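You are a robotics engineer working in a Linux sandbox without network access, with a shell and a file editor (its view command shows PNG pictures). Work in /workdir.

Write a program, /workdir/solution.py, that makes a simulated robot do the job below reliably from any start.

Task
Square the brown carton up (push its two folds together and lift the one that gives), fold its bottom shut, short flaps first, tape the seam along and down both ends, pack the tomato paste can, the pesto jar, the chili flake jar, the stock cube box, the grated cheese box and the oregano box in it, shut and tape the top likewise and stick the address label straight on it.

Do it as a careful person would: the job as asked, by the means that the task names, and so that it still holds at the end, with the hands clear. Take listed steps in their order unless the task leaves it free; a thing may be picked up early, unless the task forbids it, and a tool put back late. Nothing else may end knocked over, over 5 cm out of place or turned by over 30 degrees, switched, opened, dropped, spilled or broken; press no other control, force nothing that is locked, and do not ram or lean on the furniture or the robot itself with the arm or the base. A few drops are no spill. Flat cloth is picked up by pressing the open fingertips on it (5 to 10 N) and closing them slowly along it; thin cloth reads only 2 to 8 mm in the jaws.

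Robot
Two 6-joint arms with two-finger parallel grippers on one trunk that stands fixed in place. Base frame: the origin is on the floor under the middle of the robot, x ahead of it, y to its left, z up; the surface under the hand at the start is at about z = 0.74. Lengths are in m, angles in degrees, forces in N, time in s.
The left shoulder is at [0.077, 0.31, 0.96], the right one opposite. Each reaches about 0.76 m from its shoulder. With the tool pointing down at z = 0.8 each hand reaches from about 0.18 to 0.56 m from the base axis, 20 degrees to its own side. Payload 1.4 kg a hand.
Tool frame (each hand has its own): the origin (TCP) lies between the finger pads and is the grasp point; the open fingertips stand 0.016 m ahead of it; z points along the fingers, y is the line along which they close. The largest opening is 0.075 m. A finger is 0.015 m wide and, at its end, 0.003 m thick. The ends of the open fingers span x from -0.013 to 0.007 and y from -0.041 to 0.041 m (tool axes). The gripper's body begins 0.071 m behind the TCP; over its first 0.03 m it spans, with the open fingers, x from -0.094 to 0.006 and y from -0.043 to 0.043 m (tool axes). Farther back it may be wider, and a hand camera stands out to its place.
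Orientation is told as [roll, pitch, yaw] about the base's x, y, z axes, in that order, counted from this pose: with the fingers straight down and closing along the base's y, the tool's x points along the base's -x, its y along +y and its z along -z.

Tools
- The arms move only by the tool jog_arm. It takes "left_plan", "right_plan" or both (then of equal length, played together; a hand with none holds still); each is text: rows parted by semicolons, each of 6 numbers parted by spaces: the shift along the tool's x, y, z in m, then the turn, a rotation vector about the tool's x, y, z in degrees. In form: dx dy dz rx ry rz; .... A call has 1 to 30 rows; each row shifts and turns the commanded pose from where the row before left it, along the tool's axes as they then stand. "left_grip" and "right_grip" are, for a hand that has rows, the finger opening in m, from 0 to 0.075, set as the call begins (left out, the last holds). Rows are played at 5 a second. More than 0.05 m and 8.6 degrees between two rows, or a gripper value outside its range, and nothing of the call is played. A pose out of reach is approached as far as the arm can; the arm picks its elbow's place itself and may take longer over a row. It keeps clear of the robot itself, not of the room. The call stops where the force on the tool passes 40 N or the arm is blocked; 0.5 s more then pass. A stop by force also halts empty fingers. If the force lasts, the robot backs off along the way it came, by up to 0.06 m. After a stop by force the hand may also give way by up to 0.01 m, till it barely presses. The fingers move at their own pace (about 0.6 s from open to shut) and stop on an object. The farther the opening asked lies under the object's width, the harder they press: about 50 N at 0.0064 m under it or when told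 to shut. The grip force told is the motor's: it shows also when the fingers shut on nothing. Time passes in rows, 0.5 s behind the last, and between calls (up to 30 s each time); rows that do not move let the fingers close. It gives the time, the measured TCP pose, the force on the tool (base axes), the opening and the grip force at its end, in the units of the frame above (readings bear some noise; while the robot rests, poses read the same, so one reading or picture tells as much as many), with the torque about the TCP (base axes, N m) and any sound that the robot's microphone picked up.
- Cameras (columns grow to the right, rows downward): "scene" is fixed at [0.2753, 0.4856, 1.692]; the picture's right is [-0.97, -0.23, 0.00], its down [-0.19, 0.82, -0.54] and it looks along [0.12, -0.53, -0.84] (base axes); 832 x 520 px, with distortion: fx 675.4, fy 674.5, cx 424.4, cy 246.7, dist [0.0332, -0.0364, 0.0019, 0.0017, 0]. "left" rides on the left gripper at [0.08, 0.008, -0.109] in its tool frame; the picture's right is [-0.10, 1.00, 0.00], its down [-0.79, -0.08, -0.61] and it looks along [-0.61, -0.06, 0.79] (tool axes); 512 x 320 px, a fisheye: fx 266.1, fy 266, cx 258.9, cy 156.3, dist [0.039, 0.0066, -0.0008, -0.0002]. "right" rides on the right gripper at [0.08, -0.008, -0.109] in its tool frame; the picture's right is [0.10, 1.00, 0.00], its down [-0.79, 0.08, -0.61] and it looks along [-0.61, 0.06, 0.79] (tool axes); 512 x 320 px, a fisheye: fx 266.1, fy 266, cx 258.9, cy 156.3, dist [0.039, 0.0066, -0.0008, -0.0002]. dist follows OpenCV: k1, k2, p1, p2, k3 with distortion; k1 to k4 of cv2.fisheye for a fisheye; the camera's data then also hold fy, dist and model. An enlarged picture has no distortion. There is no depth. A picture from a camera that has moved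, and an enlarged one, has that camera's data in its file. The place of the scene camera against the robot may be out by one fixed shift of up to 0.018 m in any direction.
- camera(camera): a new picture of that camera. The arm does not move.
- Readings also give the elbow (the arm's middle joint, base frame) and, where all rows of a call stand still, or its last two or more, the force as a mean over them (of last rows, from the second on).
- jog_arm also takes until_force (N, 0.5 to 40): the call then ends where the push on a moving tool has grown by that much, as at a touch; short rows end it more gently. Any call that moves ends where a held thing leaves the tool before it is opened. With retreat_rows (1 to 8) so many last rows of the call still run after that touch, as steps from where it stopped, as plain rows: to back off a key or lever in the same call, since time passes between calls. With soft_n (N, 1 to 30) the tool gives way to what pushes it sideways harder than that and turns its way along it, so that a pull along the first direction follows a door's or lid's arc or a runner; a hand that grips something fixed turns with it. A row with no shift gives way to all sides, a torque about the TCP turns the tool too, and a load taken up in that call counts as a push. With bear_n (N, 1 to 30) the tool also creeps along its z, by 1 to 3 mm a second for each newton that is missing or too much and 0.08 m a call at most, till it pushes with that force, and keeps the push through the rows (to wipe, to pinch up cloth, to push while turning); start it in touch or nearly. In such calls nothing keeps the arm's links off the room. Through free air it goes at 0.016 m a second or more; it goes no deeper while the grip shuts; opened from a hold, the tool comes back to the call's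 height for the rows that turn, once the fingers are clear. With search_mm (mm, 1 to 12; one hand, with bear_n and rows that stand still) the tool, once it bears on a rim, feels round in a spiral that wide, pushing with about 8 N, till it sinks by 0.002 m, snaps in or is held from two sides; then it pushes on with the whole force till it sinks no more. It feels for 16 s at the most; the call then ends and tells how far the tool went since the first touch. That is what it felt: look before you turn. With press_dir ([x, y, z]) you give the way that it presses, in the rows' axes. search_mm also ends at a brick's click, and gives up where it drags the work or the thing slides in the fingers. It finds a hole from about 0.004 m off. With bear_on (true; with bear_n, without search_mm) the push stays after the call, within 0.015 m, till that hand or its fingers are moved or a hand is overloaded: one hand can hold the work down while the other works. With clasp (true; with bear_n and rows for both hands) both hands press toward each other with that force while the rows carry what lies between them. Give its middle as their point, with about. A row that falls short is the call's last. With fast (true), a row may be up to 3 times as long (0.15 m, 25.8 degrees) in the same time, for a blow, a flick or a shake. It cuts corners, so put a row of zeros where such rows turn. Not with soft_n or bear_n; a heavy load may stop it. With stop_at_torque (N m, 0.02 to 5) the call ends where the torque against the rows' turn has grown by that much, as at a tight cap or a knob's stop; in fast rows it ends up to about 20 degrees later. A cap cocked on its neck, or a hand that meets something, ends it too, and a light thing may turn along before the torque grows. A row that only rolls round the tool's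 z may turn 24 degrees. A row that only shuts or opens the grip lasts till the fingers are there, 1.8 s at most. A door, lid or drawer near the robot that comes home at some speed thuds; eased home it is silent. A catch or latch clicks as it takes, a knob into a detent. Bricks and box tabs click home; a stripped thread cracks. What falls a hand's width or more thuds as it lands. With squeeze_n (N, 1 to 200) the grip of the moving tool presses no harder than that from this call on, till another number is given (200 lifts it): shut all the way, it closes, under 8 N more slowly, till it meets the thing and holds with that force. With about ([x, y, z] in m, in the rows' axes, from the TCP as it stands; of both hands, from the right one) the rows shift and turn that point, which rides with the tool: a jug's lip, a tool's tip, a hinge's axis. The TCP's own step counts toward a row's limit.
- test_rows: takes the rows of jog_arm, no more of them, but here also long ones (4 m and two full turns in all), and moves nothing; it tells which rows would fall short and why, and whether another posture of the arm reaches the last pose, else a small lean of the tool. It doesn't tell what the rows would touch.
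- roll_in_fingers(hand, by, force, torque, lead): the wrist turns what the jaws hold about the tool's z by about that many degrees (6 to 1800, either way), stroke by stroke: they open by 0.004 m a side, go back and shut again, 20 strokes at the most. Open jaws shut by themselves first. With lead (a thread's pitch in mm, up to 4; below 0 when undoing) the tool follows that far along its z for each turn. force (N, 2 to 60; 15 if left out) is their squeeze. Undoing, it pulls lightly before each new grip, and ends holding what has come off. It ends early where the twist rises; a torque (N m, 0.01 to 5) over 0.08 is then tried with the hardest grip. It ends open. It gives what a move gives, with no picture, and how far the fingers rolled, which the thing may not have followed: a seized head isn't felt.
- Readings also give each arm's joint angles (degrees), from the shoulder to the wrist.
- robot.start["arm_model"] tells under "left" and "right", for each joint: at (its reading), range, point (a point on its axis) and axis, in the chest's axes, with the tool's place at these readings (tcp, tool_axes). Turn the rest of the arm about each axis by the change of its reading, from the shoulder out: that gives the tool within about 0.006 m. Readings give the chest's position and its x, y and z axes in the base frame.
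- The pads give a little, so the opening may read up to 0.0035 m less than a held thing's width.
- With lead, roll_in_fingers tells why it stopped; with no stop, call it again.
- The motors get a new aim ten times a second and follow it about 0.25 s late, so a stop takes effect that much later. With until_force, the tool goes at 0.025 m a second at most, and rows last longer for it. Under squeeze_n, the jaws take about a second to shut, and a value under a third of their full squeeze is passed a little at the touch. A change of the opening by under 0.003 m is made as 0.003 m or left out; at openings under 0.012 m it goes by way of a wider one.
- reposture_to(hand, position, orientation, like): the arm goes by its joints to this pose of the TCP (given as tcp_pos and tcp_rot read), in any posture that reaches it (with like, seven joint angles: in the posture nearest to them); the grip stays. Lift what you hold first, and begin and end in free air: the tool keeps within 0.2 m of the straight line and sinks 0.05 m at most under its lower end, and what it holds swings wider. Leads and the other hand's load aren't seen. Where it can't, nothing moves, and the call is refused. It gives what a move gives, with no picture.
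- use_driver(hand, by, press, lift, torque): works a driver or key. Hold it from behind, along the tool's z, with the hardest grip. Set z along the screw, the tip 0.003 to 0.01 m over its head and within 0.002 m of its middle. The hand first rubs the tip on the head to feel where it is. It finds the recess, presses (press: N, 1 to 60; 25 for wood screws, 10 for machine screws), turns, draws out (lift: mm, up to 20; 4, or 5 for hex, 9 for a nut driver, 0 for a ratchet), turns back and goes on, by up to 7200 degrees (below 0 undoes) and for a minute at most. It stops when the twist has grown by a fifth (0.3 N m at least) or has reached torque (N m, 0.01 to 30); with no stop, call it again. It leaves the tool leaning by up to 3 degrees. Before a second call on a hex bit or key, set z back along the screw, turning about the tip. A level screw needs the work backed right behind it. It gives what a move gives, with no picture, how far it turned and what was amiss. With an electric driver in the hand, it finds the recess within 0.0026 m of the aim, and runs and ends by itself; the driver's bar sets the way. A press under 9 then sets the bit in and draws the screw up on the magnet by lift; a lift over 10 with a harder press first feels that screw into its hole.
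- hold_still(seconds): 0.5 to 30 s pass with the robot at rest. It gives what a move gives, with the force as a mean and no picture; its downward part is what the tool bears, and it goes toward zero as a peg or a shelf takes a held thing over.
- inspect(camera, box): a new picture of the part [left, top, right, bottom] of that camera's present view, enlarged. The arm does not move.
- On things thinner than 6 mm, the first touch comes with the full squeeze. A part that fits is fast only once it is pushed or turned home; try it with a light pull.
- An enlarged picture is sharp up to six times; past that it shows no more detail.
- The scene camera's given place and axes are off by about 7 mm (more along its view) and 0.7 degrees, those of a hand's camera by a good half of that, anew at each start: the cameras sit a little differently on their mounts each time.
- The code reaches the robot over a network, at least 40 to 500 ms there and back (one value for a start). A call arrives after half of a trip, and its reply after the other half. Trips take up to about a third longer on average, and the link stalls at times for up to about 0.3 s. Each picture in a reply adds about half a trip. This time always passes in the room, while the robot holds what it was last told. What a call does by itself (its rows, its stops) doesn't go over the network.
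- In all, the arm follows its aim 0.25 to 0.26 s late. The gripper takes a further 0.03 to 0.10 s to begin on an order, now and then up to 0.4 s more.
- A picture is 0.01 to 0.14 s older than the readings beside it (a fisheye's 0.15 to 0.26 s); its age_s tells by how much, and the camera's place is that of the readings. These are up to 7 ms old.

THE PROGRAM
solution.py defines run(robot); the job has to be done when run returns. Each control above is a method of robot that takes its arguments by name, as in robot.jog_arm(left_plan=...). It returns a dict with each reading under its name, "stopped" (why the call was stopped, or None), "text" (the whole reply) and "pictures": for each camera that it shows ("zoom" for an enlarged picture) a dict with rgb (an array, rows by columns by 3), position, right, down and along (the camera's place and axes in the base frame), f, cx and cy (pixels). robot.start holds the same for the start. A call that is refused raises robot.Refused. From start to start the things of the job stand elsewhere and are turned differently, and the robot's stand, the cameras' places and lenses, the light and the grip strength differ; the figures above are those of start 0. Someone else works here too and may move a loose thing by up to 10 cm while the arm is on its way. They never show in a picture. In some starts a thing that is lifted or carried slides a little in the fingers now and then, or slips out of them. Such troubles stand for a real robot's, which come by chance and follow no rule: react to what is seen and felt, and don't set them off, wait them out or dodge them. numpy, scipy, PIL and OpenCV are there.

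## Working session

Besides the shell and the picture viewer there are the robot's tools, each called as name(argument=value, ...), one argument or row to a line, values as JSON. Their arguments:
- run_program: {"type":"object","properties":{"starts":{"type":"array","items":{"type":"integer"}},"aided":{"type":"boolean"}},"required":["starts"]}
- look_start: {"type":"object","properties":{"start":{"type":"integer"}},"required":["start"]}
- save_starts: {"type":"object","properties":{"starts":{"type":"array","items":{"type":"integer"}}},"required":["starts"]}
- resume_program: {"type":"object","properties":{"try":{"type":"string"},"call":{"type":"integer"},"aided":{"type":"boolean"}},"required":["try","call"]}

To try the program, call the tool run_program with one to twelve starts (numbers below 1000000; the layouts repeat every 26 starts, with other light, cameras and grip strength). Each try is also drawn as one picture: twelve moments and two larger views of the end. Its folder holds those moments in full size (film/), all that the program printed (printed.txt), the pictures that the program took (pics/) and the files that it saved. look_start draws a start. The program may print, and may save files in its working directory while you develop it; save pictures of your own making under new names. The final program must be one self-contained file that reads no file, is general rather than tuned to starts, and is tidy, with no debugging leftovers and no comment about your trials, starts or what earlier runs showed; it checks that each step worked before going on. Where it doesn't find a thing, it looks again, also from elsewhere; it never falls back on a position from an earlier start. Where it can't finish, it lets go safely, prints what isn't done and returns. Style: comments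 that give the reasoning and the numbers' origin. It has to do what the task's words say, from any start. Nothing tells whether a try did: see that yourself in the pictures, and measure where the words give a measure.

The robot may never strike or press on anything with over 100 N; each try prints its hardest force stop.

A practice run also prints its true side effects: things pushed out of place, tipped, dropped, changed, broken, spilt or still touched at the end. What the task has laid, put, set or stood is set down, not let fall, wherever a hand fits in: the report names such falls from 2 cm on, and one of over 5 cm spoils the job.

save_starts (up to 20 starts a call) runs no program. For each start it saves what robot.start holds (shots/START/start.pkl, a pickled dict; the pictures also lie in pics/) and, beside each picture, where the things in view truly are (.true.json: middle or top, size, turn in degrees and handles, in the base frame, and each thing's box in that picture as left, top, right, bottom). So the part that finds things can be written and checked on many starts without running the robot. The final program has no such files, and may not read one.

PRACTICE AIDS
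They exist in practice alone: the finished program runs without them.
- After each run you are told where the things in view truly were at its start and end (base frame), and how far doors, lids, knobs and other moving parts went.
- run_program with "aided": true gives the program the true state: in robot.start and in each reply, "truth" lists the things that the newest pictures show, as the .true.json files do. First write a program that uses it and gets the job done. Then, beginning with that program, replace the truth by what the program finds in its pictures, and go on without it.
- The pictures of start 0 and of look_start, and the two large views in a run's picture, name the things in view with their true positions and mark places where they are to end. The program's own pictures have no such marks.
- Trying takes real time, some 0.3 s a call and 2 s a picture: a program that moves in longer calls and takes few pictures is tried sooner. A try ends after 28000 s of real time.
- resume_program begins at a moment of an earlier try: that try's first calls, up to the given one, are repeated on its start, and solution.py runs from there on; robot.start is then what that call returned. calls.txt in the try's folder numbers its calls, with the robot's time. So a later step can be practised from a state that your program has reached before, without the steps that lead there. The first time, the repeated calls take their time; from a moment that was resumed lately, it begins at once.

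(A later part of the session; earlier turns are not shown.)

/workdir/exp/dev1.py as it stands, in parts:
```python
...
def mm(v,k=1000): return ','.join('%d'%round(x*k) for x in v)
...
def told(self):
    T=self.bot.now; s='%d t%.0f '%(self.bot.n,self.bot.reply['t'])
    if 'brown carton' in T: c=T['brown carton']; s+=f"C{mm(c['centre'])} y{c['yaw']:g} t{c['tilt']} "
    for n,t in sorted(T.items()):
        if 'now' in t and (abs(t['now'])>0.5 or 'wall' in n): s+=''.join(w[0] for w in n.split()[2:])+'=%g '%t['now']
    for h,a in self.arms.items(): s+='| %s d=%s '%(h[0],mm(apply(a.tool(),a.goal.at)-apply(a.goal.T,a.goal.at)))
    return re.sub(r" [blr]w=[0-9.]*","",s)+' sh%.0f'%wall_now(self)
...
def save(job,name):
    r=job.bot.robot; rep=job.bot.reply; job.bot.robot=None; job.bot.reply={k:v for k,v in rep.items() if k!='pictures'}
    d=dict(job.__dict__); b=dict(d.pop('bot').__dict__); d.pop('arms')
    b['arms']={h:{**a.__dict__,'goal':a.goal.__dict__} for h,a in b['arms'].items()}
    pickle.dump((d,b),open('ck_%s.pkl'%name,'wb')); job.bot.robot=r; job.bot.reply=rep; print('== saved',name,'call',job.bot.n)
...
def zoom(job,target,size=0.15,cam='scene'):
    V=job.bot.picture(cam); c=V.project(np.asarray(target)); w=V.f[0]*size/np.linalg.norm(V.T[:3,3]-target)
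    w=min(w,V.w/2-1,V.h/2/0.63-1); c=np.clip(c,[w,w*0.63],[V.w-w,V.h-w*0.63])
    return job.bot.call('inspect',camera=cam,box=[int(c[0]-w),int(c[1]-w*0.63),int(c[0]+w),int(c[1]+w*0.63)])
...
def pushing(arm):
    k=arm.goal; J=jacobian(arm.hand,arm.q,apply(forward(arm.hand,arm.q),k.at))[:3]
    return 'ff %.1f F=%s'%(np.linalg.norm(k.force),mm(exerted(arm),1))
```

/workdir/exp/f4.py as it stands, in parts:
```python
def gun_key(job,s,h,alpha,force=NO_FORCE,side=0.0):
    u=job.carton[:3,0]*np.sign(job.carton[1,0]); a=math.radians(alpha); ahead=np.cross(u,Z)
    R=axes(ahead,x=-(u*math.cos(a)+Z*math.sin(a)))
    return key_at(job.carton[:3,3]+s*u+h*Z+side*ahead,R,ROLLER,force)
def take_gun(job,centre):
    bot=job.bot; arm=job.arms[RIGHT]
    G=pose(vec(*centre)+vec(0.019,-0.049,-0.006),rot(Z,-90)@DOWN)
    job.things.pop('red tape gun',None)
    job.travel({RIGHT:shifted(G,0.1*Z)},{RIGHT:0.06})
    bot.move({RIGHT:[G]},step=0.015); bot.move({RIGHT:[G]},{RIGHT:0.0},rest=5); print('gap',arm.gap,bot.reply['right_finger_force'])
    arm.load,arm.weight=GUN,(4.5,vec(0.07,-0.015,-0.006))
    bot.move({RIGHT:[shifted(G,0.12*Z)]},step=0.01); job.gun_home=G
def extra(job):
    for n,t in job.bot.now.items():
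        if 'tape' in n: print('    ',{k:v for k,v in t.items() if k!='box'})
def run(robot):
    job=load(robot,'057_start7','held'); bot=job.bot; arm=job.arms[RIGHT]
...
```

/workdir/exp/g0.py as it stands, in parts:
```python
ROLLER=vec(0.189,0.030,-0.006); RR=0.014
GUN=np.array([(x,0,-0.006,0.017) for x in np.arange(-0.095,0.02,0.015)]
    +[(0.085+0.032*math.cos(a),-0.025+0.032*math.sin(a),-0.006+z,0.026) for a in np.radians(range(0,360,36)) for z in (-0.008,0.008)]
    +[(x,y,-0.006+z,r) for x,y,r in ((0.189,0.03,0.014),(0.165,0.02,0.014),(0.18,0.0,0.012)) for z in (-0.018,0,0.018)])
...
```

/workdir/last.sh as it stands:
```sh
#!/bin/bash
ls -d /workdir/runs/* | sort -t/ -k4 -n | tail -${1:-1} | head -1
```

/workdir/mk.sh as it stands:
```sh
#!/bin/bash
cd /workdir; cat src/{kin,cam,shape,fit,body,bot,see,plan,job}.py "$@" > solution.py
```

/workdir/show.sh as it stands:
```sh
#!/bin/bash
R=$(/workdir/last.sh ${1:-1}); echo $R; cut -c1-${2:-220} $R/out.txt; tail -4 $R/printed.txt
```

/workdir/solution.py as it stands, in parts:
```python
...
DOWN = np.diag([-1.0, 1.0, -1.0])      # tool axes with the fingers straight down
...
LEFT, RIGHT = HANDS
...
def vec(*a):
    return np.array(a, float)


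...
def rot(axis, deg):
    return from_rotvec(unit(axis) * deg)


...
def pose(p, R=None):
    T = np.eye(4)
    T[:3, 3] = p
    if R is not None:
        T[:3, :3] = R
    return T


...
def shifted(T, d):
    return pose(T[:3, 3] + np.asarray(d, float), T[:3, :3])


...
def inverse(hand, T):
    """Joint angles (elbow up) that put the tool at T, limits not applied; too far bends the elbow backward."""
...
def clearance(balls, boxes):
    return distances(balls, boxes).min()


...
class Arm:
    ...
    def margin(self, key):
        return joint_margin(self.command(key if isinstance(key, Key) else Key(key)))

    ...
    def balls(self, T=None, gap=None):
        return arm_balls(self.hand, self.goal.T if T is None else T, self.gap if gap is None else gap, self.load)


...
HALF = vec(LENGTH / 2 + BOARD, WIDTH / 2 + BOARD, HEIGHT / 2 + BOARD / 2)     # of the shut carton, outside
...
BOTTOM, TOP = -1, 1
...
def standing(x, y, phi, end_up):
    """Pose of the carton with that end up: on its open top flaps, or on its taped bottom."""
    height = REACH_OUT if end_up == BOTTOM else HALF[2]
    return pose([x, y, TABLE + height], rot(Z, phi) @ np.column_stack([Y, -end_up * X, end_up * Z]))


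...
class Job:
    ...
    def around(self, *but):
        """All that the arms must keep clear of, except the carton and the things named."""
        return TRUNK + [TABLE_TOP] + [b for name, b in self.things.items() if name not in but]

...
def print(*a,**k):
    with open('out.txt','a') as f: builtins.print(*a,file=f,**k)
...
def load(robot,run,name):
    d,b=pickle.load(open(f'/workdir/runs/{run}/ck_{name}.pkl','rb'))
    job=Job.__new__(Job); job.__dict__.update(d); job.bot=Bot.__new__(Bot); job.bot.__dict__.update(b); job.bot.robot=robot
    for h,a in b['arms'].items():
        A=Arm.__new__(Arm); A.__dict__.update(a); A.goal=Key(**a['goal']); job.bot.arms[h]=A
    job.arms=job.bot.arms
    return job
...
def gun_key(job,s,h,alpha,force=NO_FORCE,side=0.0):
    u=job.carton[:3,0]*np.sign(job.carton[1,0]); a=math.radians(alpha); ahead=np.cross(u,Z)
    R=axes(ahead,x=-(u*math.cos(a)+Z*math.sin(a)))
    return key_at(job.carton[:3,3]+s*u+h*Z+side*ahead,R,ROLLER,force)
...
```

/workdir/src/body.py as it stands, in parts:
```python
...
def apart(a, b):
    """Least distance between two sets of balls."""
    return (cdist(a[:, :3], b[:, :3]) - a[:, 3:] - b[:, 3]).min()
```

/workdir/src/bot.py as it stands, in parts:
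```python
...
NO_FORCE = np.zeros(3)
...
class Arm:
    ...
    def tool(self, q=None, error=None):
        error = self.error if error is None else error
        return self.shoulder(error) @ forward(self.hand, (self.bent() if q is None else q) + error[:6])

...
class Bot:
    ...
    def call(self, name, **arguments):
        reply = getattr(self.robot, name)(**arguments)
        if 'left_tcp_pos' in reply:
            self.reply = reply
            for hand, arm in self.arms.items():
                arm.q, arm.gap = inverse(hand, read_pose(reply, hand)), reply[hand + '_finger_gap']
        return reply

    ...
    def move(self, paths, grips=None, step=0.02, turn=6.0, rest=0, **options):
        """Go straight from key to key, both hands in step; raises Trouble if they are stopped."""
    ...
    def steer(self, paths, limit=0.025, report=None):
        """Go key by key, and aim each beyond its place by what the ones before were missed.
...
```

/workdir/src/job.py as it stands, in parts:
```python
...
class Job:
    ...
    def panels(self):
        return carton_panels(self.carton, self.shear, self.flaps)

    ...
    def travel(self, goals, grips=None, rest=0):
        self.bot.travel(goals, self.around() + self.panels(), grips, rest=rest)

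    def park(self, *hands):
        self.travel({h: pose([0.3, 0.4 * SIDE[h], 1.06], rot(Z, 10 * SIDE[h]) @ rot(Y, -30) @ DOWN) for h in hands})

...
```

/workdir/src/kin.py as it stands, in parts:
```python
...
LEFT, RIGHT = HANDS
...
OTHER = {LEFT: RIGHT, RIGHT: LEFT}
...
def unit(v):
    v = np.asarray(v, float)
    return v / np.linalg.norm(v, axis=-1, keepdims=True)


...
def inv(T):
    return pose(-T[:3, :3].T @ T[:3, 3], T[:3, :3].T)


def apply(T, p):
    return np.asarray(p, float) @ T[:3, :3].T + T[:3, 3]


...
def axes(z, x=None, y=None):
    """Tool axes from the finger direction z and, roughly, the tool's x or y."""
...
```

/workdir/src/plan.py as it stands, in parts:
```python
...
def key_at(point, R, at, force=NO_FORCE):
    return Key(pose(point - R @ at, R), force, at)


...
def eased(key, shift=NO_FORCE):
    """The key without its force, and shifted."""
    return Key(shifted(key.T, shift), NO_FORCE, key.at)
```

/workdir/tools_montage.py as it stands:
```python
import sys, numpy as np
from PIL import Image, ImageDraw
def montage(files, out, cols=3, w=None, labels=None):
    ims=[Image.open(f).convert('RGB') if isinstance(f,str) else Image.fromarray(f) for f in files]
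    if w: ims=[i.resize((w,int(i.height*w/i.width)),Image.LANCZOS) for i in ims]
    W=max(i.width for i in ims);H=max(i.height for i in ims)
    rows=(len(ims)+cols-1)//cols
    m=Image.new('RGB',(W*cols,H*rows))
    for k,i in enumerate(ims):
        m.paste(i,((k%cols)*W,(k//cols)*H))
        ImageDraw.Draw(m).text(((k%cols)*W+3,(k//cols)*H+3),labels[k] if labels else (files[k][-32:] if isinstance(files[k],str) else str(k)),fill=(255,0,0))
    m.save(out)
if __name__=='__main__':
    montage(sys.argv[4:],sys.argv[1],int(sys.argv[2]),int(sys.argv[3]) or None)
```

```bash
cd /workdir; cat > tmp/t.py <<'E'
import os; os.chdir('/workdir/tmp/dry')
exec(open('/workdir/solution.py').read())
import builtins; print=builtins.print
job=load(None,'057_start7','held'); arm=job.arms[RIGHT]
print({n:(b[0][:3,3],b[1]) for n,b in job.things.items()})
G=pose(vec(0.402,-0.629,0.778)+vec(0.019,-0.049,-0.006),rot(Z,-90)@DOWN)
for h in (0,0.05,0.1):
  T=shifted(G,h*Z); print(inverse(RIGHT,T),arm.margin(T),[round(clearance(arm.balls(T),[o]),3) for o in job.around()])
print(job.bot.truth.get('red tape gun'))
E
python3 tmp/t.py
```

```text
{'tomato paste can': (array([0.545, 0.136, 0.78 ]), array([0.026, 0.026, 0.031])), 'pesto jar': (array([0.447, 0.14 , 0.782]), array([0.027, 0.027, 0.033])), 'chili flake jar': (array([0.349, 0.143, 0.784]), array([0.021, 0.021, 0.035])), 'stock cube box': (array([0.548, 0.236, 0.764]), array([0.033, 0.021, 0.015])), 'grated cheese box': (array([0.45 , 0.24 , 0.778]), array([0.03 , 0.022, 0.029])), 'oregano box': (array([0.352, 0.243, 0.774]), array([0.028, 0.018, 0.025])), 'red tape gun': (array([ 0.402, -0.629,  0.778]), array([0.153, 0.062, 0.029])), 'packing board': (array([ 0.403, -0.628,  0.744]), array([0.165, 0.075, 0.004])), 'goods board': (array([0.448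, 0.19 , 0.744]), array([0.1  , 0.145, 0.004])), 'stand': (array([ 0.797, -0.1  ,  0.855]), array([0.05, 0.4 , 0.2 ]))}
[-49.455 100.791 -19.79   98.998  90.     40.545] -20.86855474316815 [np.float64(-0.002), np.float64(0.298), np.float64(0.016), np.float64(0.591), np.float64(0.538), np.float64(0.505), np.float64(0.676), np.float64(0.626), np.float64(0.598), np.float64(-0.033), np.float64(0.007), np.float64(0.493), np.float64(0.301)]
[-49.455  98.123 -25.062 106.939  90.     40.545] -26.344178275891355 [np.float64(0.002), np.float64(0.299), np.float64(0.066), np.float64(0.592), np.float64(0.539), np.float64(0.506), np.float64(0.677), np.float64(0.627), np.float64(0.599), np.float64(-0.001), np.float64(0.057), np.float64(0.494), np.float64(0.318)]
[-49.455  96.657 -32.448 115.791  90.     40.545] -33.897427913918285 [np.float64(0.005), np.float64(0.299), np.float64(0.116), np.float64(0.593), np.float64(0.54), np.float64(0.507), np.float64(0.678), np.float64(0.628), np.float64(0.6), np.float64(0.049), np.float64(0.107), np.float64(0.495), np.float64(0.336)]
{'name': 'red tape gun', 'centre': [0.402, -0.629, 0.778], 'size': [0.307, 0.125, 0.058], 'yaw': 90.0, 'tilt': 0, 'foot_top_z': [0.749, 0.807], 'handles': [[0.421, -0.722, 0.778]]}
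```

```bash
cd /workdir; cat > tmp/t.py <<'E'
import os; os.chdir('/workdir/tmp/dry')
exec(open('/workdir/solution.py').read())
import builtins; print=builtins.print
job=load(None,'057_start7','held'); arm=job.arms[RIGHT]
G=pose(vec(0.402,-0.629,0.778)+vec(0.019,-0.049,-0.006),rot(Z,-90)@DOWN)
W=HALF[0]+RR; H=0.053+RR
for t in (0,10,20,30,40,50,60):
  D=pose([-0.0,0,0],rot(Y,-t))
  out='t%d pick %.0f %.0f |'%(t,arm.margin(G@D),arm.margin(shifted(G@D,0.08*Z)))
  for phi in (0,15,30,45):
    job.carton=standing(0.43,-0.1,phi,BOTTOM)
    ks=[gun_key(job,*a) for a in ((-W,0,100),(-W,H,100),(0,H,70),(W,H,35),(W,0,35),(W,0,50))]
    out+=' phi%d '%phi+','.join('%.0f'%arm.margin(k.T@D) for k in ks)
  print(out)
E
python3 tmp/t.py
```

```text
t0 pick -21 -31 | phi0 22,36,40,18,22,24 phi15 33,45,49,31,31,34 phi30 44,45,44,41,33,39 phi45 32,32,42,41,26,31
t10 pick 4 -4 | phi0 14,26,38,31,31,30 phi15 22,36,39,38,26,25 phi30 20,37,35,33,17,20 phi45 21,35,34,31,11,19
t20 pick 20 12 | phi0 -1,19,16,32,21,13 phi15 -3,19,22,25,12,8 phi30 -3,15,25,20,4,3 phi45 -2,12,22,19,-3,-0
t30 pick 35 27 | phi0 -31,-0,-3,21,10,0 phi15 -26,-3,2,15,2,-6 phi30 -22,-5,2,9,-7,-12 phi45 -19,-6,-3,6,-17,-18
t40 pick 49 42 | phi0 -55,-27,-20,12,2,-10 phi15 -44,-24,-18,5,-7,-17 phi30 -37,-22,-19,-1,-17,-25 phi45 -32,-20,-27,-7,-29,-35
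t50 pick 53 52 | phi0 -70,-49,-34,5,-5,-18 phi15 -58,-41,-34,-3,-15,-26 phi30 -49,-36,-38,-11,-26,-36 phi45 -42,-32,-45,-21,-40,-49
t60 pick 45 45 | phi0 -80,-64,-45,-2,-11,-25 phi15 -67,-54,-48,-10,-22,-34 phi30 -57,-47,-52,-20,-34,-45 phi45 -49,-40,-58,-34,-50,-60
```

```bash
cd /workdir; python3 - <<'E'
s=open('exp/f4.py').read()
a=s.index('def gun_key'); b=s.index('def extra')
g='''def gun_key(job,s,h,alpha,force=NO_FORCE,side=0.0):
    u=job.carton[:3,0]*np.sign(job.carton[1,0]); a=math.radians(alpha); ahead=np.cross(u,Z)
    R=axes(ahead,x=-(u*math.cos(a)+Z*math.sin(a)))@job.grasp[:3,:3]
    return key_at(job.carton[:3,3]+s*u+h*Z+side*ahead,R,apply(inv(job.grasp),ROLLER),force)
def take_gun(job,centre,t):
    bot=job.bot; arm=job.arms[RIGHT]; D=job.grasp=pose([0,0,0],rot(Y,-t))
    G=pose(vec(*centre)+vec(0.019,-0.049,-0.006),rot(Z,-90)@DOWN)@D
    job.things.pop('red tape gun',None)
    job.travel({RIGHT:shifted(G,-0.08*G[:3,2])},{RIGHT:0.06})
    bot.move({RIGHT:[G]},step=0.015); bot.move({RIGHT:[G]},{RIGHT:0.0},rest=5); print('gap',arm.gap,bot.reply['right_finger_force'])
    arm.load,arm.weight=np.column_stack([apply(inv(D),GUN[:,:3]),GUN[:,3]]),(4.5,apply(inv(D),vec(0.07,-0.015,-0.006)))
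    bot.move({RIGHT:[shifted(G,0.03*Z),shifted(G,0.12*Z+0.04*Y)]},step=0.01); job.gun_home=G
def extra(job):
    for n,t in job.bot.now.items():
        if 'tape' in n: print('    ',{k:v for k,v in t.items() if k!='box'})
'''
open('exp/g0.py','a').write(g)
s=s[s.index('def run'):].replace('0.778))','0.778),14)')
open('exp/f4.py','w').write(s)
E
./mk.sh exp/dev1.py exp/g0.py exp/f4.py; python3 dry.py 7; cat tmp/dry/out.txt
```

```text
dry ok, robot time 25, cpu 0
gap 0.0 0
7.647655022371367 [-11.945  13.819 133.496 -74.623  53.208  20.871]
t14
     {'name': 'red tape gun', 'centre': [0.402, -0.629, 0.778], 'size': [0.307, 0.125, 0.058], 'yaw': 90.0, 'tilt': 0, 'foot_top_z': [0.749, 0.807], 'handles': [[0.421, -0.722, 0.778]]}
gun in tool [ 0.163 -0.28  -0.334]
== saved gun call 120
t17 ff 6.0 F=0,0,0
     {'name': 'red tape gun', 'centre': [0.402, -0.629, 0.778], 'size': [0.307, 0.125, 0.058], 'yaw': 90.0, 'tilt': 0, 'foot_top_z': [0.749, 0.807], 'handles': [[0.421, -0.722, 0.778]]}
t18 ff 6.0 F=0,0,0
t19 ff 6.0 F=0,0,0
t20 ff 6.0 F=0,0,0
     {'name': 'red tape gun', 'centre': [0.402, -0.629, 0.778], 'size': [0.307, 0.125, 0.058], 'yaw': 90.0, 'tilt': 0, 'foot_top_z': [0.749, 0.807], 'handles': [[0.421, -0.722, 0.778]]}
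t22 ff 8.0 F=0,0,0
t24 ff 10.0 F=0,0,0
t25 ff 10.0 F=0,0,0
     {'name': 'red tape gun', 'centre': [0.402, -0.629, 0.778], 'size': [0.307, 0.125, 0.058], 'yaw': 90.0, 'tilt': 0, 'foot_top_z': [0.749, 0.807], 'handles': [[0.421, -0.722, 0.778]]}
== saved on call 133
```

resume_program(
  try="runs/057_start7",
  call=114,
  aided=true,
)

```text
start 7: the program ran to its end; ended at 266 s after 19 calls; force stops 0; side effects: parcel gun is still touched; parcel back bottom is still touched; parcel front bottom is still touched; picture: runs/058_start7/film.png
truly, at the start (base frame, m): brown carton middle [0.451, -0.115, 0.742], turned -85.0 degrees; tomato paste can middle [0.545, 0.136, 0.78], turned 83.0 degrees; brown carton inside top [0.407, -0.119, 0.828], turned -85.0 degrees; pesto jar middle [0.447, 0.14, 0.782], turned 88.0 degrees; chili flake jar middle [0.349, 0.143, 0.784], turned 93.0 degrees; stock cube box middle [0.548, 0.236, 0.764], turned 87.0 degrees; grated cheese box middle [0.45, 0.24, 0.778], turned 92.0 degrees; oregano box middle [0.352, 0.243, 0.774], turned 86.0 degrees; address label middle [0.608, -0.493, 0.815], turned -89.0 degrees; brown carton front bottom flap middle [0.357, -0.123, 0.742], turned to 0.0 degrees (shut 90.0, open 0.0); brown carton left bottom flap middle [0.358, -0.088, 0.749], turned to 0.0 degrees (shut 90.0, open 0.0); brown carton back bottom flap middle [0.373, -0.293, 0.752], turned to 0.0 degrees (shut 90.0, open 0.0); brown carton left wall middle [0.448, -0.08, 0.749], turned to 2.0 degrees (shut 90.0, open 0.0); brown carton back wall middle [0.467, -0.284, 0.752], turned to 178.0 degrees (shut 90.0, open 0.0); brown carton left top flap middle [0.537, -0.072, 0.749], turned to 0.0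 degrees (shut 90.0, open 0.0); brown carton front top flap middle [0.544, -0.106, 0.742], turned to 0.0 degrees (shut 90.0, open 0.0)
truly, at the end (base frame, m): brown carton middle [0.354, -0.138, 0.876], turned -61.0 degrees; tomato paste can middle [0.545, 0.137, 0.78], turned 83.0 degrees; pesto jar middle [0.446, 0.142, 0.782], turned 88.0 degrees; chili flake jar middle [0.349, 0.143, 0.784], turned 93.0 degrees; stock cube box middle [0.548, 0.236, 0.764], turned 87.0 degrees; grated cheese box middle [0.45, 0.24, 0.778], turned 92.0 degrees; oregano box middle [0.352, 0.243, 0.774], turned 86.0 degrees; address label middle [0.608, -0.493, 0.815], turned -89.0 degrees; brown carton front bottom flap middle [0.391, -0.117, 0.927], turned to 90.3 degrees (shut 90.0, open 0.0); brown carton back bottom flap middle [0.471, -0.081, 0.927], turned to 90.3 degrees (shut 90.0, open 0.0); brown carton left bottom flap middle [0.392, -0.031, 0.923], turned to 90.1 degrees (shut 90.0, open 0.0); red tape gun middle [0.505, -0.255, 1.05], turned -110.0 degrees; brown carton right bottom flap middle [0.47, -0.168, 0.923], turned to 90.2 degrees (shut 90.0, open 0.0); brown carton back wall middle [0.509, -0.061, 0.876], turned to 92.3 degrees (shut 90.0, open 0.0); brown carton left wall middle [0.373, 0.008, 0.876], turned to 87.7 degrees (shut 90.0, open 0.0); brown carton right wall middle [0.49, -0.206, 0.876], turned to 87.7 degrees (shut 90.0, open 0.0)
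truly, parts that move: brown carton front bottom flap turns from 90 (shut) to 0 (open) degrees: 0 at the start, -4.1 to 90.3 on the way, 90.3 at the end; brown carton left bottom flap turns from 90 (shut) to 0 (open) degrees: 0 at the start, 0 to 148 on the way, 90.1 at the end; brown carton back bottom flap turns from 90 (shut) to 0 (open) degrees: 0 at the start, -3.9 to 90.3 on the way, 90.3 at the end; brown carton left wall turns from 90 (shut) to 0 (open) degrees: 2 at the start, 2 to 87.8 on the way, 87.7 at the end; brown carton back wall turns from 90 (shut) to 0 (open) degrees: 178 at the start, 92.2 to 178 on the way, 92.3 at the end; brown carton left top flap turns from 90 (shut) to 0 (open) degrees: 0 at the start, 0 to 0 on the way, -0 at the end; brown carton front top flap turns from 90 (shut) to 0 (open) degrees: 0 at the start, 0 to 0.9 on the way, 0.2 at the end; brown carton right bottom flap turns from 90 (shut) to 0 (open) degrees: -0 at the start, -0 to 144.9 on the way, 90.2 at the end
```

```bash
cd /workdir; ./show.sh; python3 tools_montage.py tmp/m.png 2 700 runs/058_start7/pics/*zoom.png $(ls runs/058_start7/pics/*scene.png | tail -1)
```

```text
/workdir/runs/058_start7
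gap 0.0218 55.4
7.647655022371367 [-11.945  13.819 133.496 -74.623  53.208  20.871]
120 t251 C354,-138,876 y-61 t90 bbf=90.3 fbf=90.3 lbf=90.1 rbf=90.2 | l d=-4,3,1 | r d=3,-1,2  sh88
     {'name': 'red tape gun', 'centre': [0.539, -0.298, 1.012], 'size': [0.307, 0.125, 0.058], 'yaw': 114.0, 'tilt': 91, 'foot_top_z': [0.85, 1.174], 'handles': [[0.537, -0.297, 1.107]]}
gun in tool [ 0.046 -0.016 -0.019]
== saved gun call 120
   ! 121 heard rip
121 t254 C354,-138,876 y-61 t90 bbf=90.3 fbf=90.3 lbf=90.1 rbf=90.2 | l d=-4,3,1 | r d=3,-2,0  sh88 ff 6.0 F=-6,2,7
     {'name': 'red tape gun', 'centre': [0.529, -0.282, 1.012], 'size': [0.307, 0.125, 0.058], 'yaw': 114.0, 'tilt': 91, 'foot_top_z': [0.851, 1.174], 'handles': [[0.527, -0.28, 1.107]]}
   ! 124 heard rip
124 t256 C354,-138,876 y-61 t90 bbf=90.3 fbf=90.3 lbf=90.1 rbf=90.2 | l d=-4,3,1 | r d=1,-3,-5  sh88 ff 6.0 F=-7,1,9
125 t257 C354,-138,876 y-61 t90 bbf=90.3 fbf=90.3 lbf=90.1 rbf=90.2 | l d=-4,3,1 | r d=0,-3,-5  sh88 ff 6.0 F=-6,2,8
   ! 126 heard rip
126 t259 C354,-138,876 y-61 t90 bbf=90.3 fbf=90.3 lbf=90.1 rbf=90.2 | l d=-4,3,1 | r d=0,-3,-5  sh88 ff 6.0 F=-6,2,8
     {'name': 'red tape gun', 'centre': [0.529, -0.283, 1.052], 'size': [0.307, 0.125, 0.058], 'yaw': 120.0, 'tilt': 90, 'foot_top_z': [0.89, 1.213], 'handles': [[0.528, -0.28, 1.147]]}
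129 t262 C354,-138,876 y-61 t90 bbf=90.3 fbf=90.3 lbf=90.1 rbf=90.2 | l d=-4,3,1 | r d=-5,-20,-28  sh88 ff 8.0 F=-3,1,6
130 t264 C354,-138,876 y-61 t90 bbf=90.3 fbf=90.3 lbf=90.1 rbf=90.2 | l d=-4,3,1 | r d=3,-42,-35  sh88 ff 10.0 F=-7,3,8
131 t265 C354,-138,876 y-61 t90 bbf=90.3 fbf=90.3 lbf=90.1 rbf=90.2 | l d=-4,4,2 | r d=10,-56,-35  sh88 ff 10.0 F=-8,6,7
     {'name': 'red tape gun', 'centre': [0.505, -0.255, 1.05], 'size': [0.307, 0.125, 0.058], 'yaw': -110.0, 'tilt': 84, 'foot_top_z': [0.889, 1.212], 'handles': [[0.502, -0.226, 1.141]]}
== saved on call 133
```

View /workdir/tmp/m.png

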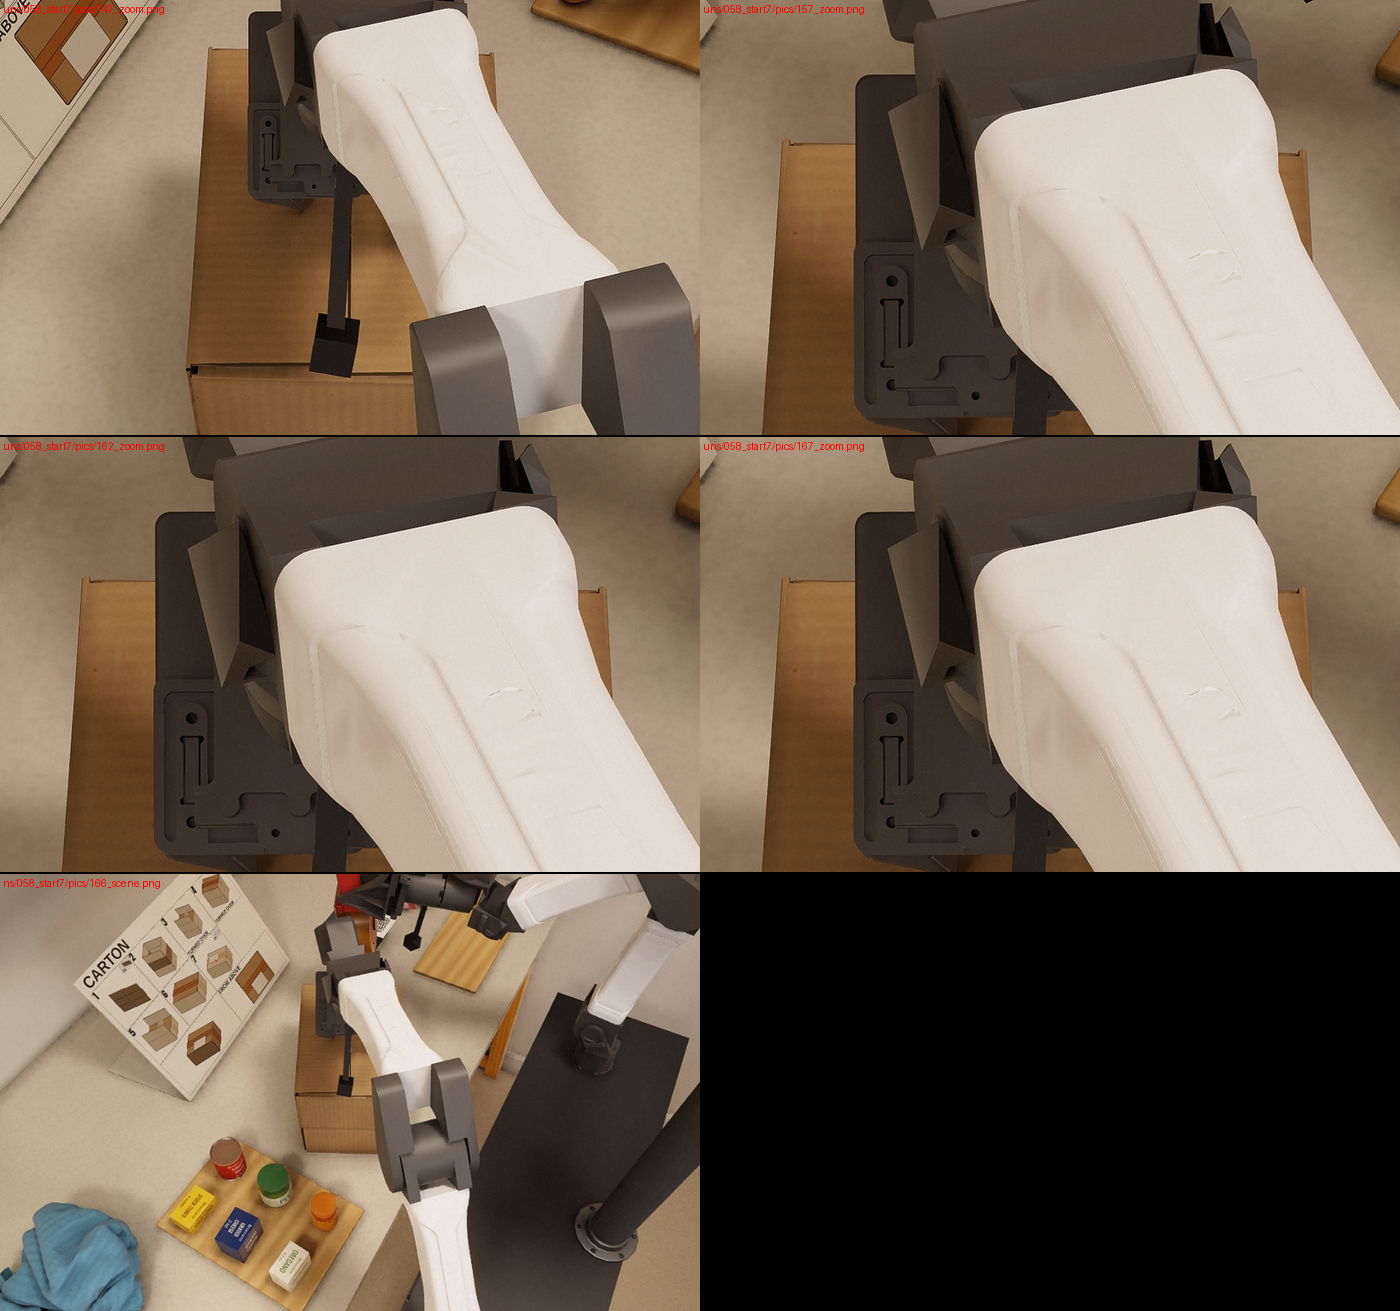

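```bash
cd /workdir; cat >> exp/g0.py <<'E'
def look_from(job,hand,target,direction,dist,extra_obst=()):
    arm=job.arms[hand]; best=None; d=unit(direction); rng=np.random.default_rng(0); other=job.arms[OTHER[hand]].balls()
    for i in range(1500):
        dd=unit(d+rng.normal(size=3)*0.3); p=target+dd*dist*rng.uniform(0.8,1.3)
        C=pose(p,axes(-dd,x=rng.normal(size=3))@rot(X,-12)); T=C@inv(arm.mount)
        m=arm.margin(T)
        if m<8: continue
        b=arm.balls(T)
        if clearance(b,job.around()+job.panels())<0.02 or apart(b,other)<0.06: continue
        if best is None or dd@d>best[0]: best=(dd@d,T)
    job.travel({hand:best[1]},rest=2)
E
cat > exp/f4.py <<'E'
def run(robot):
    job=load(robot,'058_start7','gun'); bot=job.bot; arm=job.arms[RIGHT]
    u=job.carton[:3,0]*np.sign(job.carton[1,0]); ahead=np.cross(u,Z)
    W=HALF[0]+RR; H=0.053+RR
    def rep(m): print(job.told(),pushing(arm),'at',mm([(apply(arm.tool(),arm.goal.at)-job.carton[:3,3])@d for d in (u,ahead,Z)]))
    bot.move({RIGHT:[gun_key(job,-W,0.005,100),gun_key(job,-W,0.005,100,6*u)]},step=0.005,rest=3); rep(0)
    ks=[gun_key(job,-W,h,100,5*u+3*Z) for h in (0.02,0.035,0.05)]+[gun_key(job,-W+0.004,H-0.003,100,3*u+2*Z),gun_key(job,-W+0.014,H+0.001,100,3*u+1*Z),gun_key(job,-0.11,H,100,4*u-3*Z),gun_key(job,-0.095,H,95,4*u-8*Z),gun_key(job,-0.08,H,90,4*u-10*Z)]
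    bot.steer({RIGHT:ks},report=rep)
    save(job,'on')
    k=job.arms[LEFT].goal
    bot.move({LEFT:[eased(k),eased(k,0.05*Z+0.03*u)]}); bot.call('camera',camera='scene'); rep(0)
    look_from(job,LEFT,job.carton[:3,3]+0.05*Z-0.05*u,u+0.8*Z,0.3); zoom(job,job.carton[:3,3]+0.05*Z-0.08*u,0.12,LEFT); extra(job)
    job.park(LEFT);  zoom(job,job.carton[:3,3]+0.05*Z,0.2)
    bot.steer({RIGHT:[gun_key(job,s,H,np.interp(s,(-0.08,0.11),(90,35)),4*u-10*Z) for s in np.linspace(-0.06,0.1,7)]},report=rep)
    zoom(job,job.carton[:3,3]+0.05*Z,0.2); extra(job)
    save(job,'end')
E
./mk.sh exp/dev1.py exp/g0.py exp/f4.py; python3 dry.py 7; tail -3 tmp/dry/out.txt; sed -n 118,123p runs/058_start7/calls.txt
```

```text
dry ok, robot time 26, cpu 1
t26 ff 10.8 F=0,0,0 at 100,0,67
     {'name': 'red tape gun', 'centre': [0.539, -0.298, 1.012], 'size': [0.307, 0.125, 0.058], 'yaw': 114.0, 'tilt': 91, 'foot_top_z': [0.85, 1.174], 'handles': [[0.537, -0.297, 1.107]]}
== saved end call 146
118 246.1 s jog_arm
119 251.0 s jog_arm
120 251.2 s camera
121 254.2 s jog_arm
122 254.4 s camera
123 254.7 s inspect
```

resume_program(
  try="runs/058_start7",
  call=120,
  aided=true,
)

```text
start 7: the program ran to its end; ended at 284 s after 26 calls; force stops 0; side effects: parcel gun is still touched; picture: runs/059_start7/film.png
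truly, at the start (base frame, m): brown carton middle [0.451, -0.115, 0.742], turned -85.0 degrees; tomato paste can middle [0.545, 0.136, 0.78], turned 83.0 degrees; brown carton inside top [0.407, -0.119, 0.828], turned -85.0 degrees; pesto jar middle [0.447, 0.14, 0.782], turned 88.0 degrees; chili flake jar middle [0.349, 0.143, 0.784], turned 93.0 degrees; stock cube box middle [0.548, 0.236, 0.764], turned 87.0 degrees; grated cheese box middle [0.45, 0.24, 0.778], turned 92.0 degrees; oregano box middle [0.352, 0.243, 0.774], turned 86.0 degrees; address label middle [0.608, -0.493, 0.815], turned -89.0 degrees; brown carton front bottom flap middle [0.357, -0.123, 0.742], turned to 0.0 degrees (shut 90.0, open 0.0); brown carton left bottom flap middle [0.358, -0.088, 0.749], turned to 0.0 degrees (shut 90.0, open 0.0); brown carton back bottom flap middle [0.373, -0.293, 0.752], turned to 0.0 degrees (shut 90.0, open 0.0); brown carton left wall middle [0.448, -0.08, 0.749], turned to 2.0 degrees (shut 90.0, open 0.0); brown carton back wall middle [0.467, -0.284, 0.752], turned to 178.0 degrees (shut 90.0, open 0.0); brown carton left top flap middle [0.537, -0.072, 0.749], turned to 0.0 degrees (shut 90.0, open 0.0); brown carton front top flap middle [0.544, -0.106, 0.742], turned to 0.0 degrees (shut 90.0, open 0.0)
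truly, at the end (base frame, m): brown carton middle [0.353, -0.138, 0.876], turned -61.0 degrees; tomato paste can middle [0.545, 0.137, 0.78], turned 83.0 degrees; brown carton inside top [0.429, -0.097, 0.921], turned -61.0 degrees; pesto jar middle [0.446, 0.142, 0.782], turned 88.0 degrees; chili flake jar middle [0.349, 0.143, 0.784], turned 93.0 degrees; stock cube box middle [0.548, 0.236, 0.764], turned 87.0 degrees; grated cheese box middle [0.45, 0.24, 0.778], turned 92.0 degrees; oregano box middle [0.352, 0.243, 0.774], turned 86.0 degrees; address label middle [0.608, -0.493, 0.815], turned -89.0 degrees; red tape gun middle [0.336, 0.052, 1.069], turned -56.0 degrees; brown carton left bottom flap middle [0.392, -0.031, 0.923], turned to 90.1 degrees (shut 90.0, open 0.0); brown carton left wall middle [0.373, 0.007, 0.876], turned to 87.7 degrees (shut 90.0, open 0.0); brown carton front bottom flap middle [0.391, -0.118, 0.927], turned to 90.3 degrees (shut 90.0, open 0.0); brown carton back bottom flap middle [0.471, -0.081, 0.927], turned to 90.2 degrees (shut 90.0, open 0.0); brown carton left top flap middle [0.373, 0.007, 0.786], turned to -0.0 degrees (shut 90.0, open 0.0); brown carton back wall middle [0.509, -0.061, 0.876], turned to 92.3 degrees (shut 90.0, open 0.0)
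truly, parts that move: brown carton front bottom flap turns from 90 (shut) to 0 (open) degrees: 0 at the start, 0 to 90.3 on the way, 90.3 at the end; brown carton left bottom flap turns from 90 (shut) to 0 (open) degrees: 0 at the start, 0 to 90.1 on the way, 90.1 at the end; brown carton back bottom flap turns from 90 (shut) to 0 (open) degrees: 0 at the start, 0 to 90.3 on the way, 90.2 at the end; brown carton left wall turns from 90 (shut) to 0 (open) degrees: 2 at the start, 2 to 87.7 on the way, 87.7 at the end; brown carton back wall turns from 90 (shut) to 0 (open) degrees: 178 at the start, 92.3 to 178 on the way, 92.3 at the end; brown carton left top flap turns from 90 (shut) to 0 (open) degrees: 0 at the start, 0 to 0 on the way, -0 at the end; brown carton front top flap turns from 90 (shut) to 0 (open) degrees: 0 at the start, 0 to 0 on the way, 0 at the end; brown carton right bottom flap turns from 90 (shut) to 0 (open) degrees: 90.2 at the start, 90.2 to 90.2 on the way, 90.2 at the end
```

```bash
cd /workdir; ./show.sh; python3 tools_montage.py tmp/m.png 2 700 $(ls $(./last.sh)/pics/*zoom.png | tail -3)  $(ls $(./last.sh)/pics/*left.png | tail -1)
```

```text
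/workdir/runs/059_start7
   ! 121 heard rip
121 t254 C354,-138,876 y-61 t90 bbf=90.3 fbf=90.3 lbf=90.1 rbf=90.2 | l d=-4,3,1 | r d=3,-2,0  sh88 ff 6.0 F=-6,2,7 at -140,2,6
   ! 122 heard rip
122 t255 C354,-138,876 y-61 t90 bbf=90.3 fbf=90.3 lbf=90.1 rbf=90.2 | l d=-4,3,1 | r d=7,0,6  sh88 ff 5.8 F=-6,1,8 at -141,6,26
123 t256 C354,-138,876 y-61 t90 bbf=90.3 fbf=90.3 lbf=90.1 rbf=90.2 | l d=-4,3,1 | r d=10,-1,8  sh88 ff 5.8 F=-7,0,8 at -140,3,38
124 t257 C354,-138,876 y-61 t90 bbf=90.3 fbf=90.3 lbf=90.1 rbf=90.2 | l d=-4,3,1 | r d=11,-2,9  sh88 ff 5.8 F=-7,1,8 at -139,1,52
   ! 125 heard rip
125 t258 C354,-138,876 y-61 t90 bbf=90.3 fbf=90.3 lbf=90.1 rbf=90.2 | l d=-4,3,1 | r d=3,7,11  sh88 ff 3.6 F=-4,-2,6 at -123,-3,66
126 t258 C354,-138,876 y-61 t90 bbf=90.3 fbf=90.3 lbf=90.1 rbf=90.2 | l d=-4,3,1 | r d=-5,12,8  sh88 ff 3.2 F=-3,-3,5 at -113,-4,66
   ! 127 heard rip
127 t260 C354,-138,876 y-61 t90 bbf=90.3 fbf=90.3 lbf=90.1 rbf=90.2 | l d=-3,3,1 | r d=-11,17,7  sh88 ff 5.0 F=-1,-2,0 at -101,-4,66
128 t261 C354,-138,876 y-61 t90 bbf=90.3 fbf=90.3 lbf=90.1 rbf=90.2 | l d=-3,3,1 | r d=-13,21,7  sh88 ff 8.9 F=-4,-5,-3 at -88,-1,66
   ! 129 heard rip
129 t262 C354,-138,876 y-61 t90 bbf=90.3 fbf=90.3 lbf=90.1 rbf=90.2 | l d=-3,3,1 | r d=-10,20,7  sh88 ff 10.8 F=-3,-4,-5 at -82,2,67
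== saved on call 129
131 t264 C354,-138,876 y-61 t90 bbf=90.3 fbf=90.3 lbf=90.1 rbf=90.2 | l d=1,0,-1 | r d=-10,20,7  sh88 ff 10.8 F=-3,-4,-5 at -81,2,67
     {'name': 'red tape gun', 'centre': [0.497, -0.218, 1.077], 'size': [0.307, 0.125, 0.058], 'yaw': 117.0, 'tilt': 90, 'foot_top_z': [0.918, 1.235], 'handles': [[0.492, -0.211, 1.172]]}
   ! 138 heard rip
138 t276 C354,-138,876 y-61 t90 bbf=90.3 fbf=90.3 lbf=90.1 rbf=90.2 | l d=1,1,1 | r d=-12,20,1  sh88 ff 10.8 F=-4,-3,-3 at -37,-1,68
139 t277 C354,-138,876 y-61 t90 bbf=90.3 fbf=90.3 lbf=90.1 rbf=90.2 | l d=1,1,1 | r d=-10,22,2  sh88 ff 10.8 F=-2,-1,-5 at -28,3,69
   ! 140 heard rip
140 t278 C354,-138,876 y-61 t90 bbf=90.3 fbf=90.3 lbf=90.1 rbf=90.2 | l d=1,1,1 | r d=-5,20,4  sh88 ff 10.8 F=-2,0,-5 at -10,4,69
   ! 141 heard rip
141 t280 C354,-138,876 y-61 t90 bbf=90.3 fbf=90.3 lbf=90.1 rbf=90.2 | l d=1,1,1 | r d=-2,21,6  sh88 ff 10.8 F=-4,0,-4 at 19,4,69
   ! 142 heard rip
142 t281 C354,-138,876 y-61 t90 bbf=90.2 fbf=90.3 lbf=90.1 rbf=90.2 | l d=1,1,1 | r d=1,20,8  sh88 ff 10.8 F=-4,1,-4 at 45,3,69
   ! 143 heard rip
143 t282 C354,-138,876 y-61 t90 bbf=90.2 fbf=90.3 lbf=90.1 rbf=90.2 | l d=1,1,1 | r d=5,20,8  sh88 ff 10.8 F=-9,1,-3 at 71,4,68
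   ! 144 heard rip
144 t284 C353,-138,876 y-61 t90 bbf=90.2 fbf=90.3 lbf=90.1 | l d=1,1,1 | r d=5,22,8  sh88 ff 10.8 F=-9,2,-4 at 101,2,67
     {'name': 'red tape gun', 'centre': [0.336, 0.052, 1.069], 'size': [0.307, 0.125, 0.058], 'yaw': -56.0, 'tilt': 92, 'foot_top_z': [0.923, 1.216], 'handles': [[0.291, 0.121, 1.115]]}
== saved end call 146
```

View /workdir/tmp/m.png

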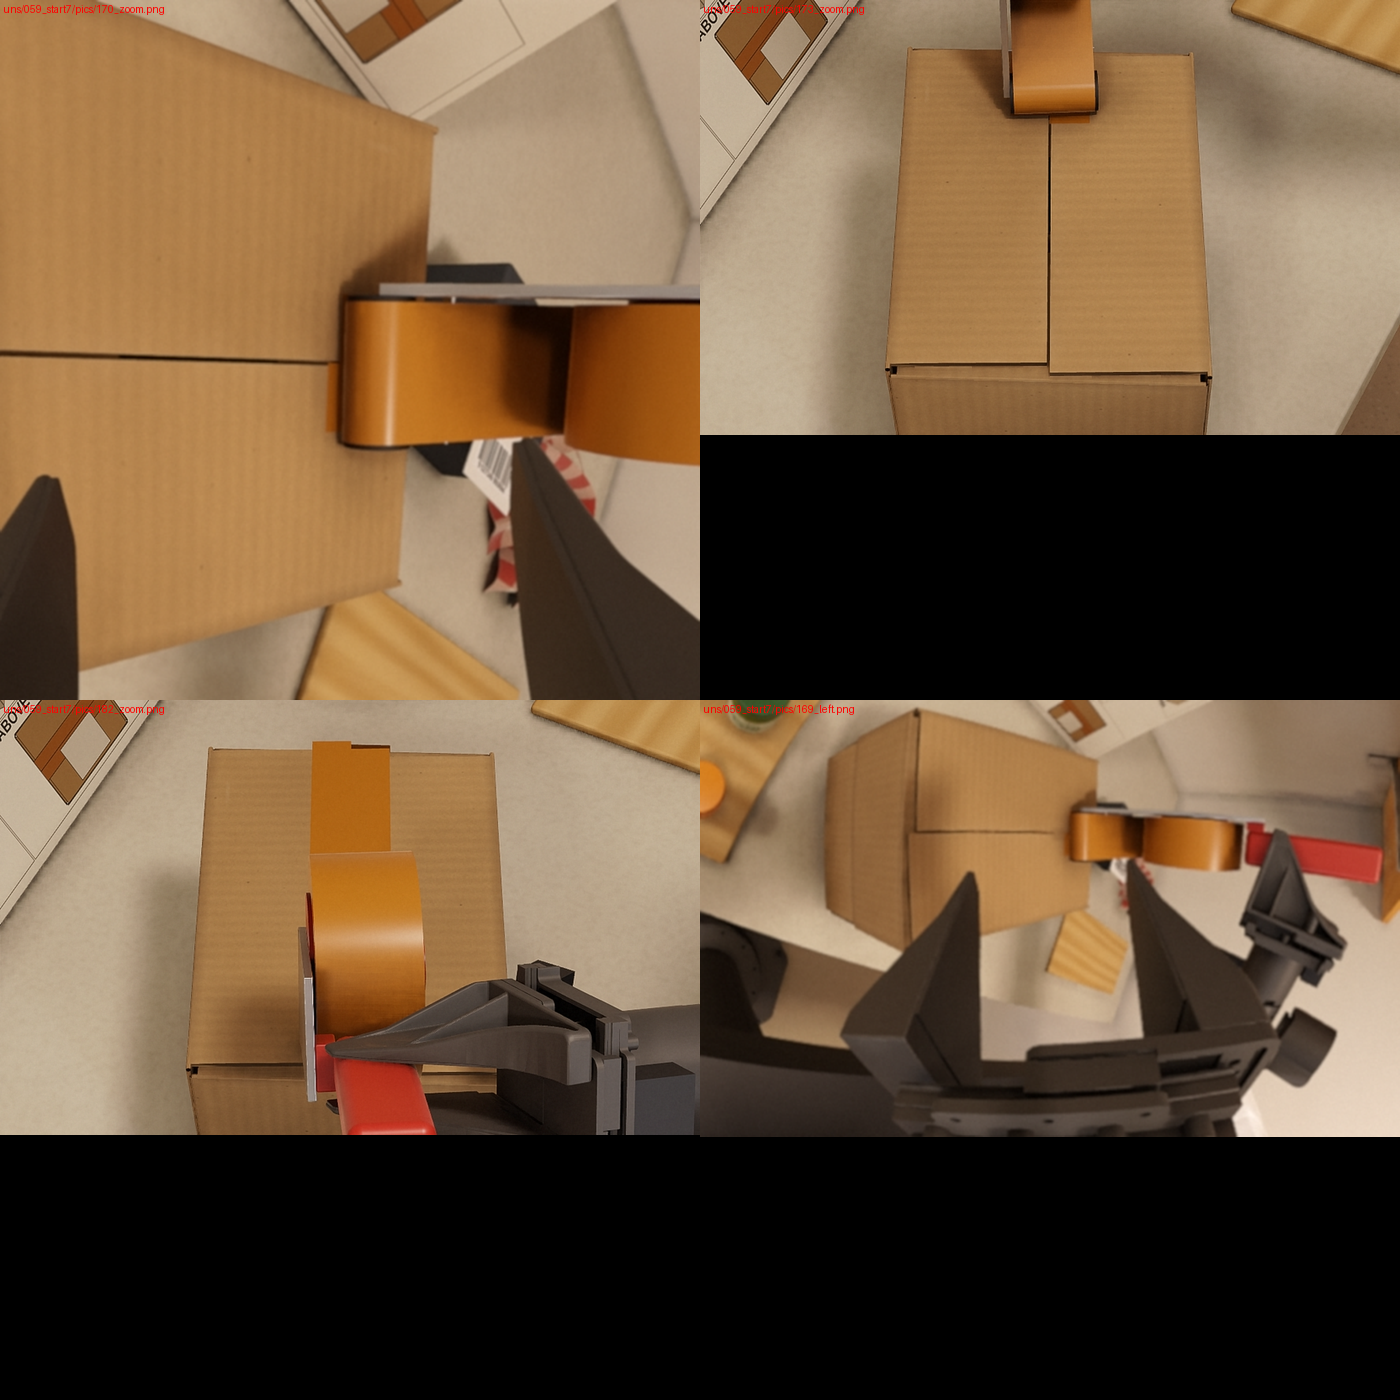

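```bash
cd /workdir; cat > exp/f4.py <<'E'
def run(robot):
    job=load(robot,'059_start7','end'); bot=job.bot; arm=job.arms[RIGHT]
    u=job.carton[:3,0]*np.sign(job.carton[1,0]); ahead=np.cross(u,Z)
    W=HALF[0]+RR; H=0.053+RR
    def rep(m): print(job.told(),pushing(arm),'at',mm([(apply(arm.tool(),arm.goal.at)-job.carton[:3,3])@d for d in (u,ahead,Z)]))
    ks=[gun_key(job,0.115,H,33,3*u-7*Z)]+[gun_key(job,HALF[0]+RR*math.sin(b),0.051+RR*math.cos(b),33,-f*(u*math.sin(b)+Z*math.cos(b))+3*(u*math.cos(b)-Z*math.sin(b))) for b,f in zip(np.radians([0,30,60,90]),(5,4,3,2.5))]
    ks+=[gun_key(job,W,h,33,-2.5*u-3.5*Z) for h in (0.035,0.02,0.005,-0.005)]
    bot.steer({RIGHT:ks},report=rep)
    zoom(job,job.carton[:3,3]+0.1*u,0.15); extra(job); save(job,'down')
    bot.steer({RIGHT:[gun_key(job,W+d,-0.005,a,-2.5*u-3.5*Z) for a,d in ((40,0),(46,0),(52,0.002),(58,0.004))]},report=rep)
    bot.steer({RIGHT:[gun_key(job,W+d,-0.005,58) for d in (0.015,0.03,0.05)]},report=rep)
    job.travel({RIGHT:gun_key(job,-0.25,0.1,70).T})
    zoom(job,job.carton[:3,3]+0.1*u,0.2); extra(job); save(job,'cut')
E
./mk.sh exp/dev1.py exp/g0.py exp/f4.py; python3 dry.py 7; tail -3 tmp/dry/out.txt
```

```text
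dry ok, robot time 16, cpu 0
t13 ff 0.0 F=0,0,0 at 188,0,-5
     {'name': 'red tape gun', 'centre': [0.336, 0.052, 1.069], 'size': [0.307, 0.125, 0.058], 'yaw': -56.0, 'tilt': 92, 'foot_top_z': [0.923, 1.216], 'handles': [[0.291, 0.121, 1.115]]}
== saved cut call 167
```

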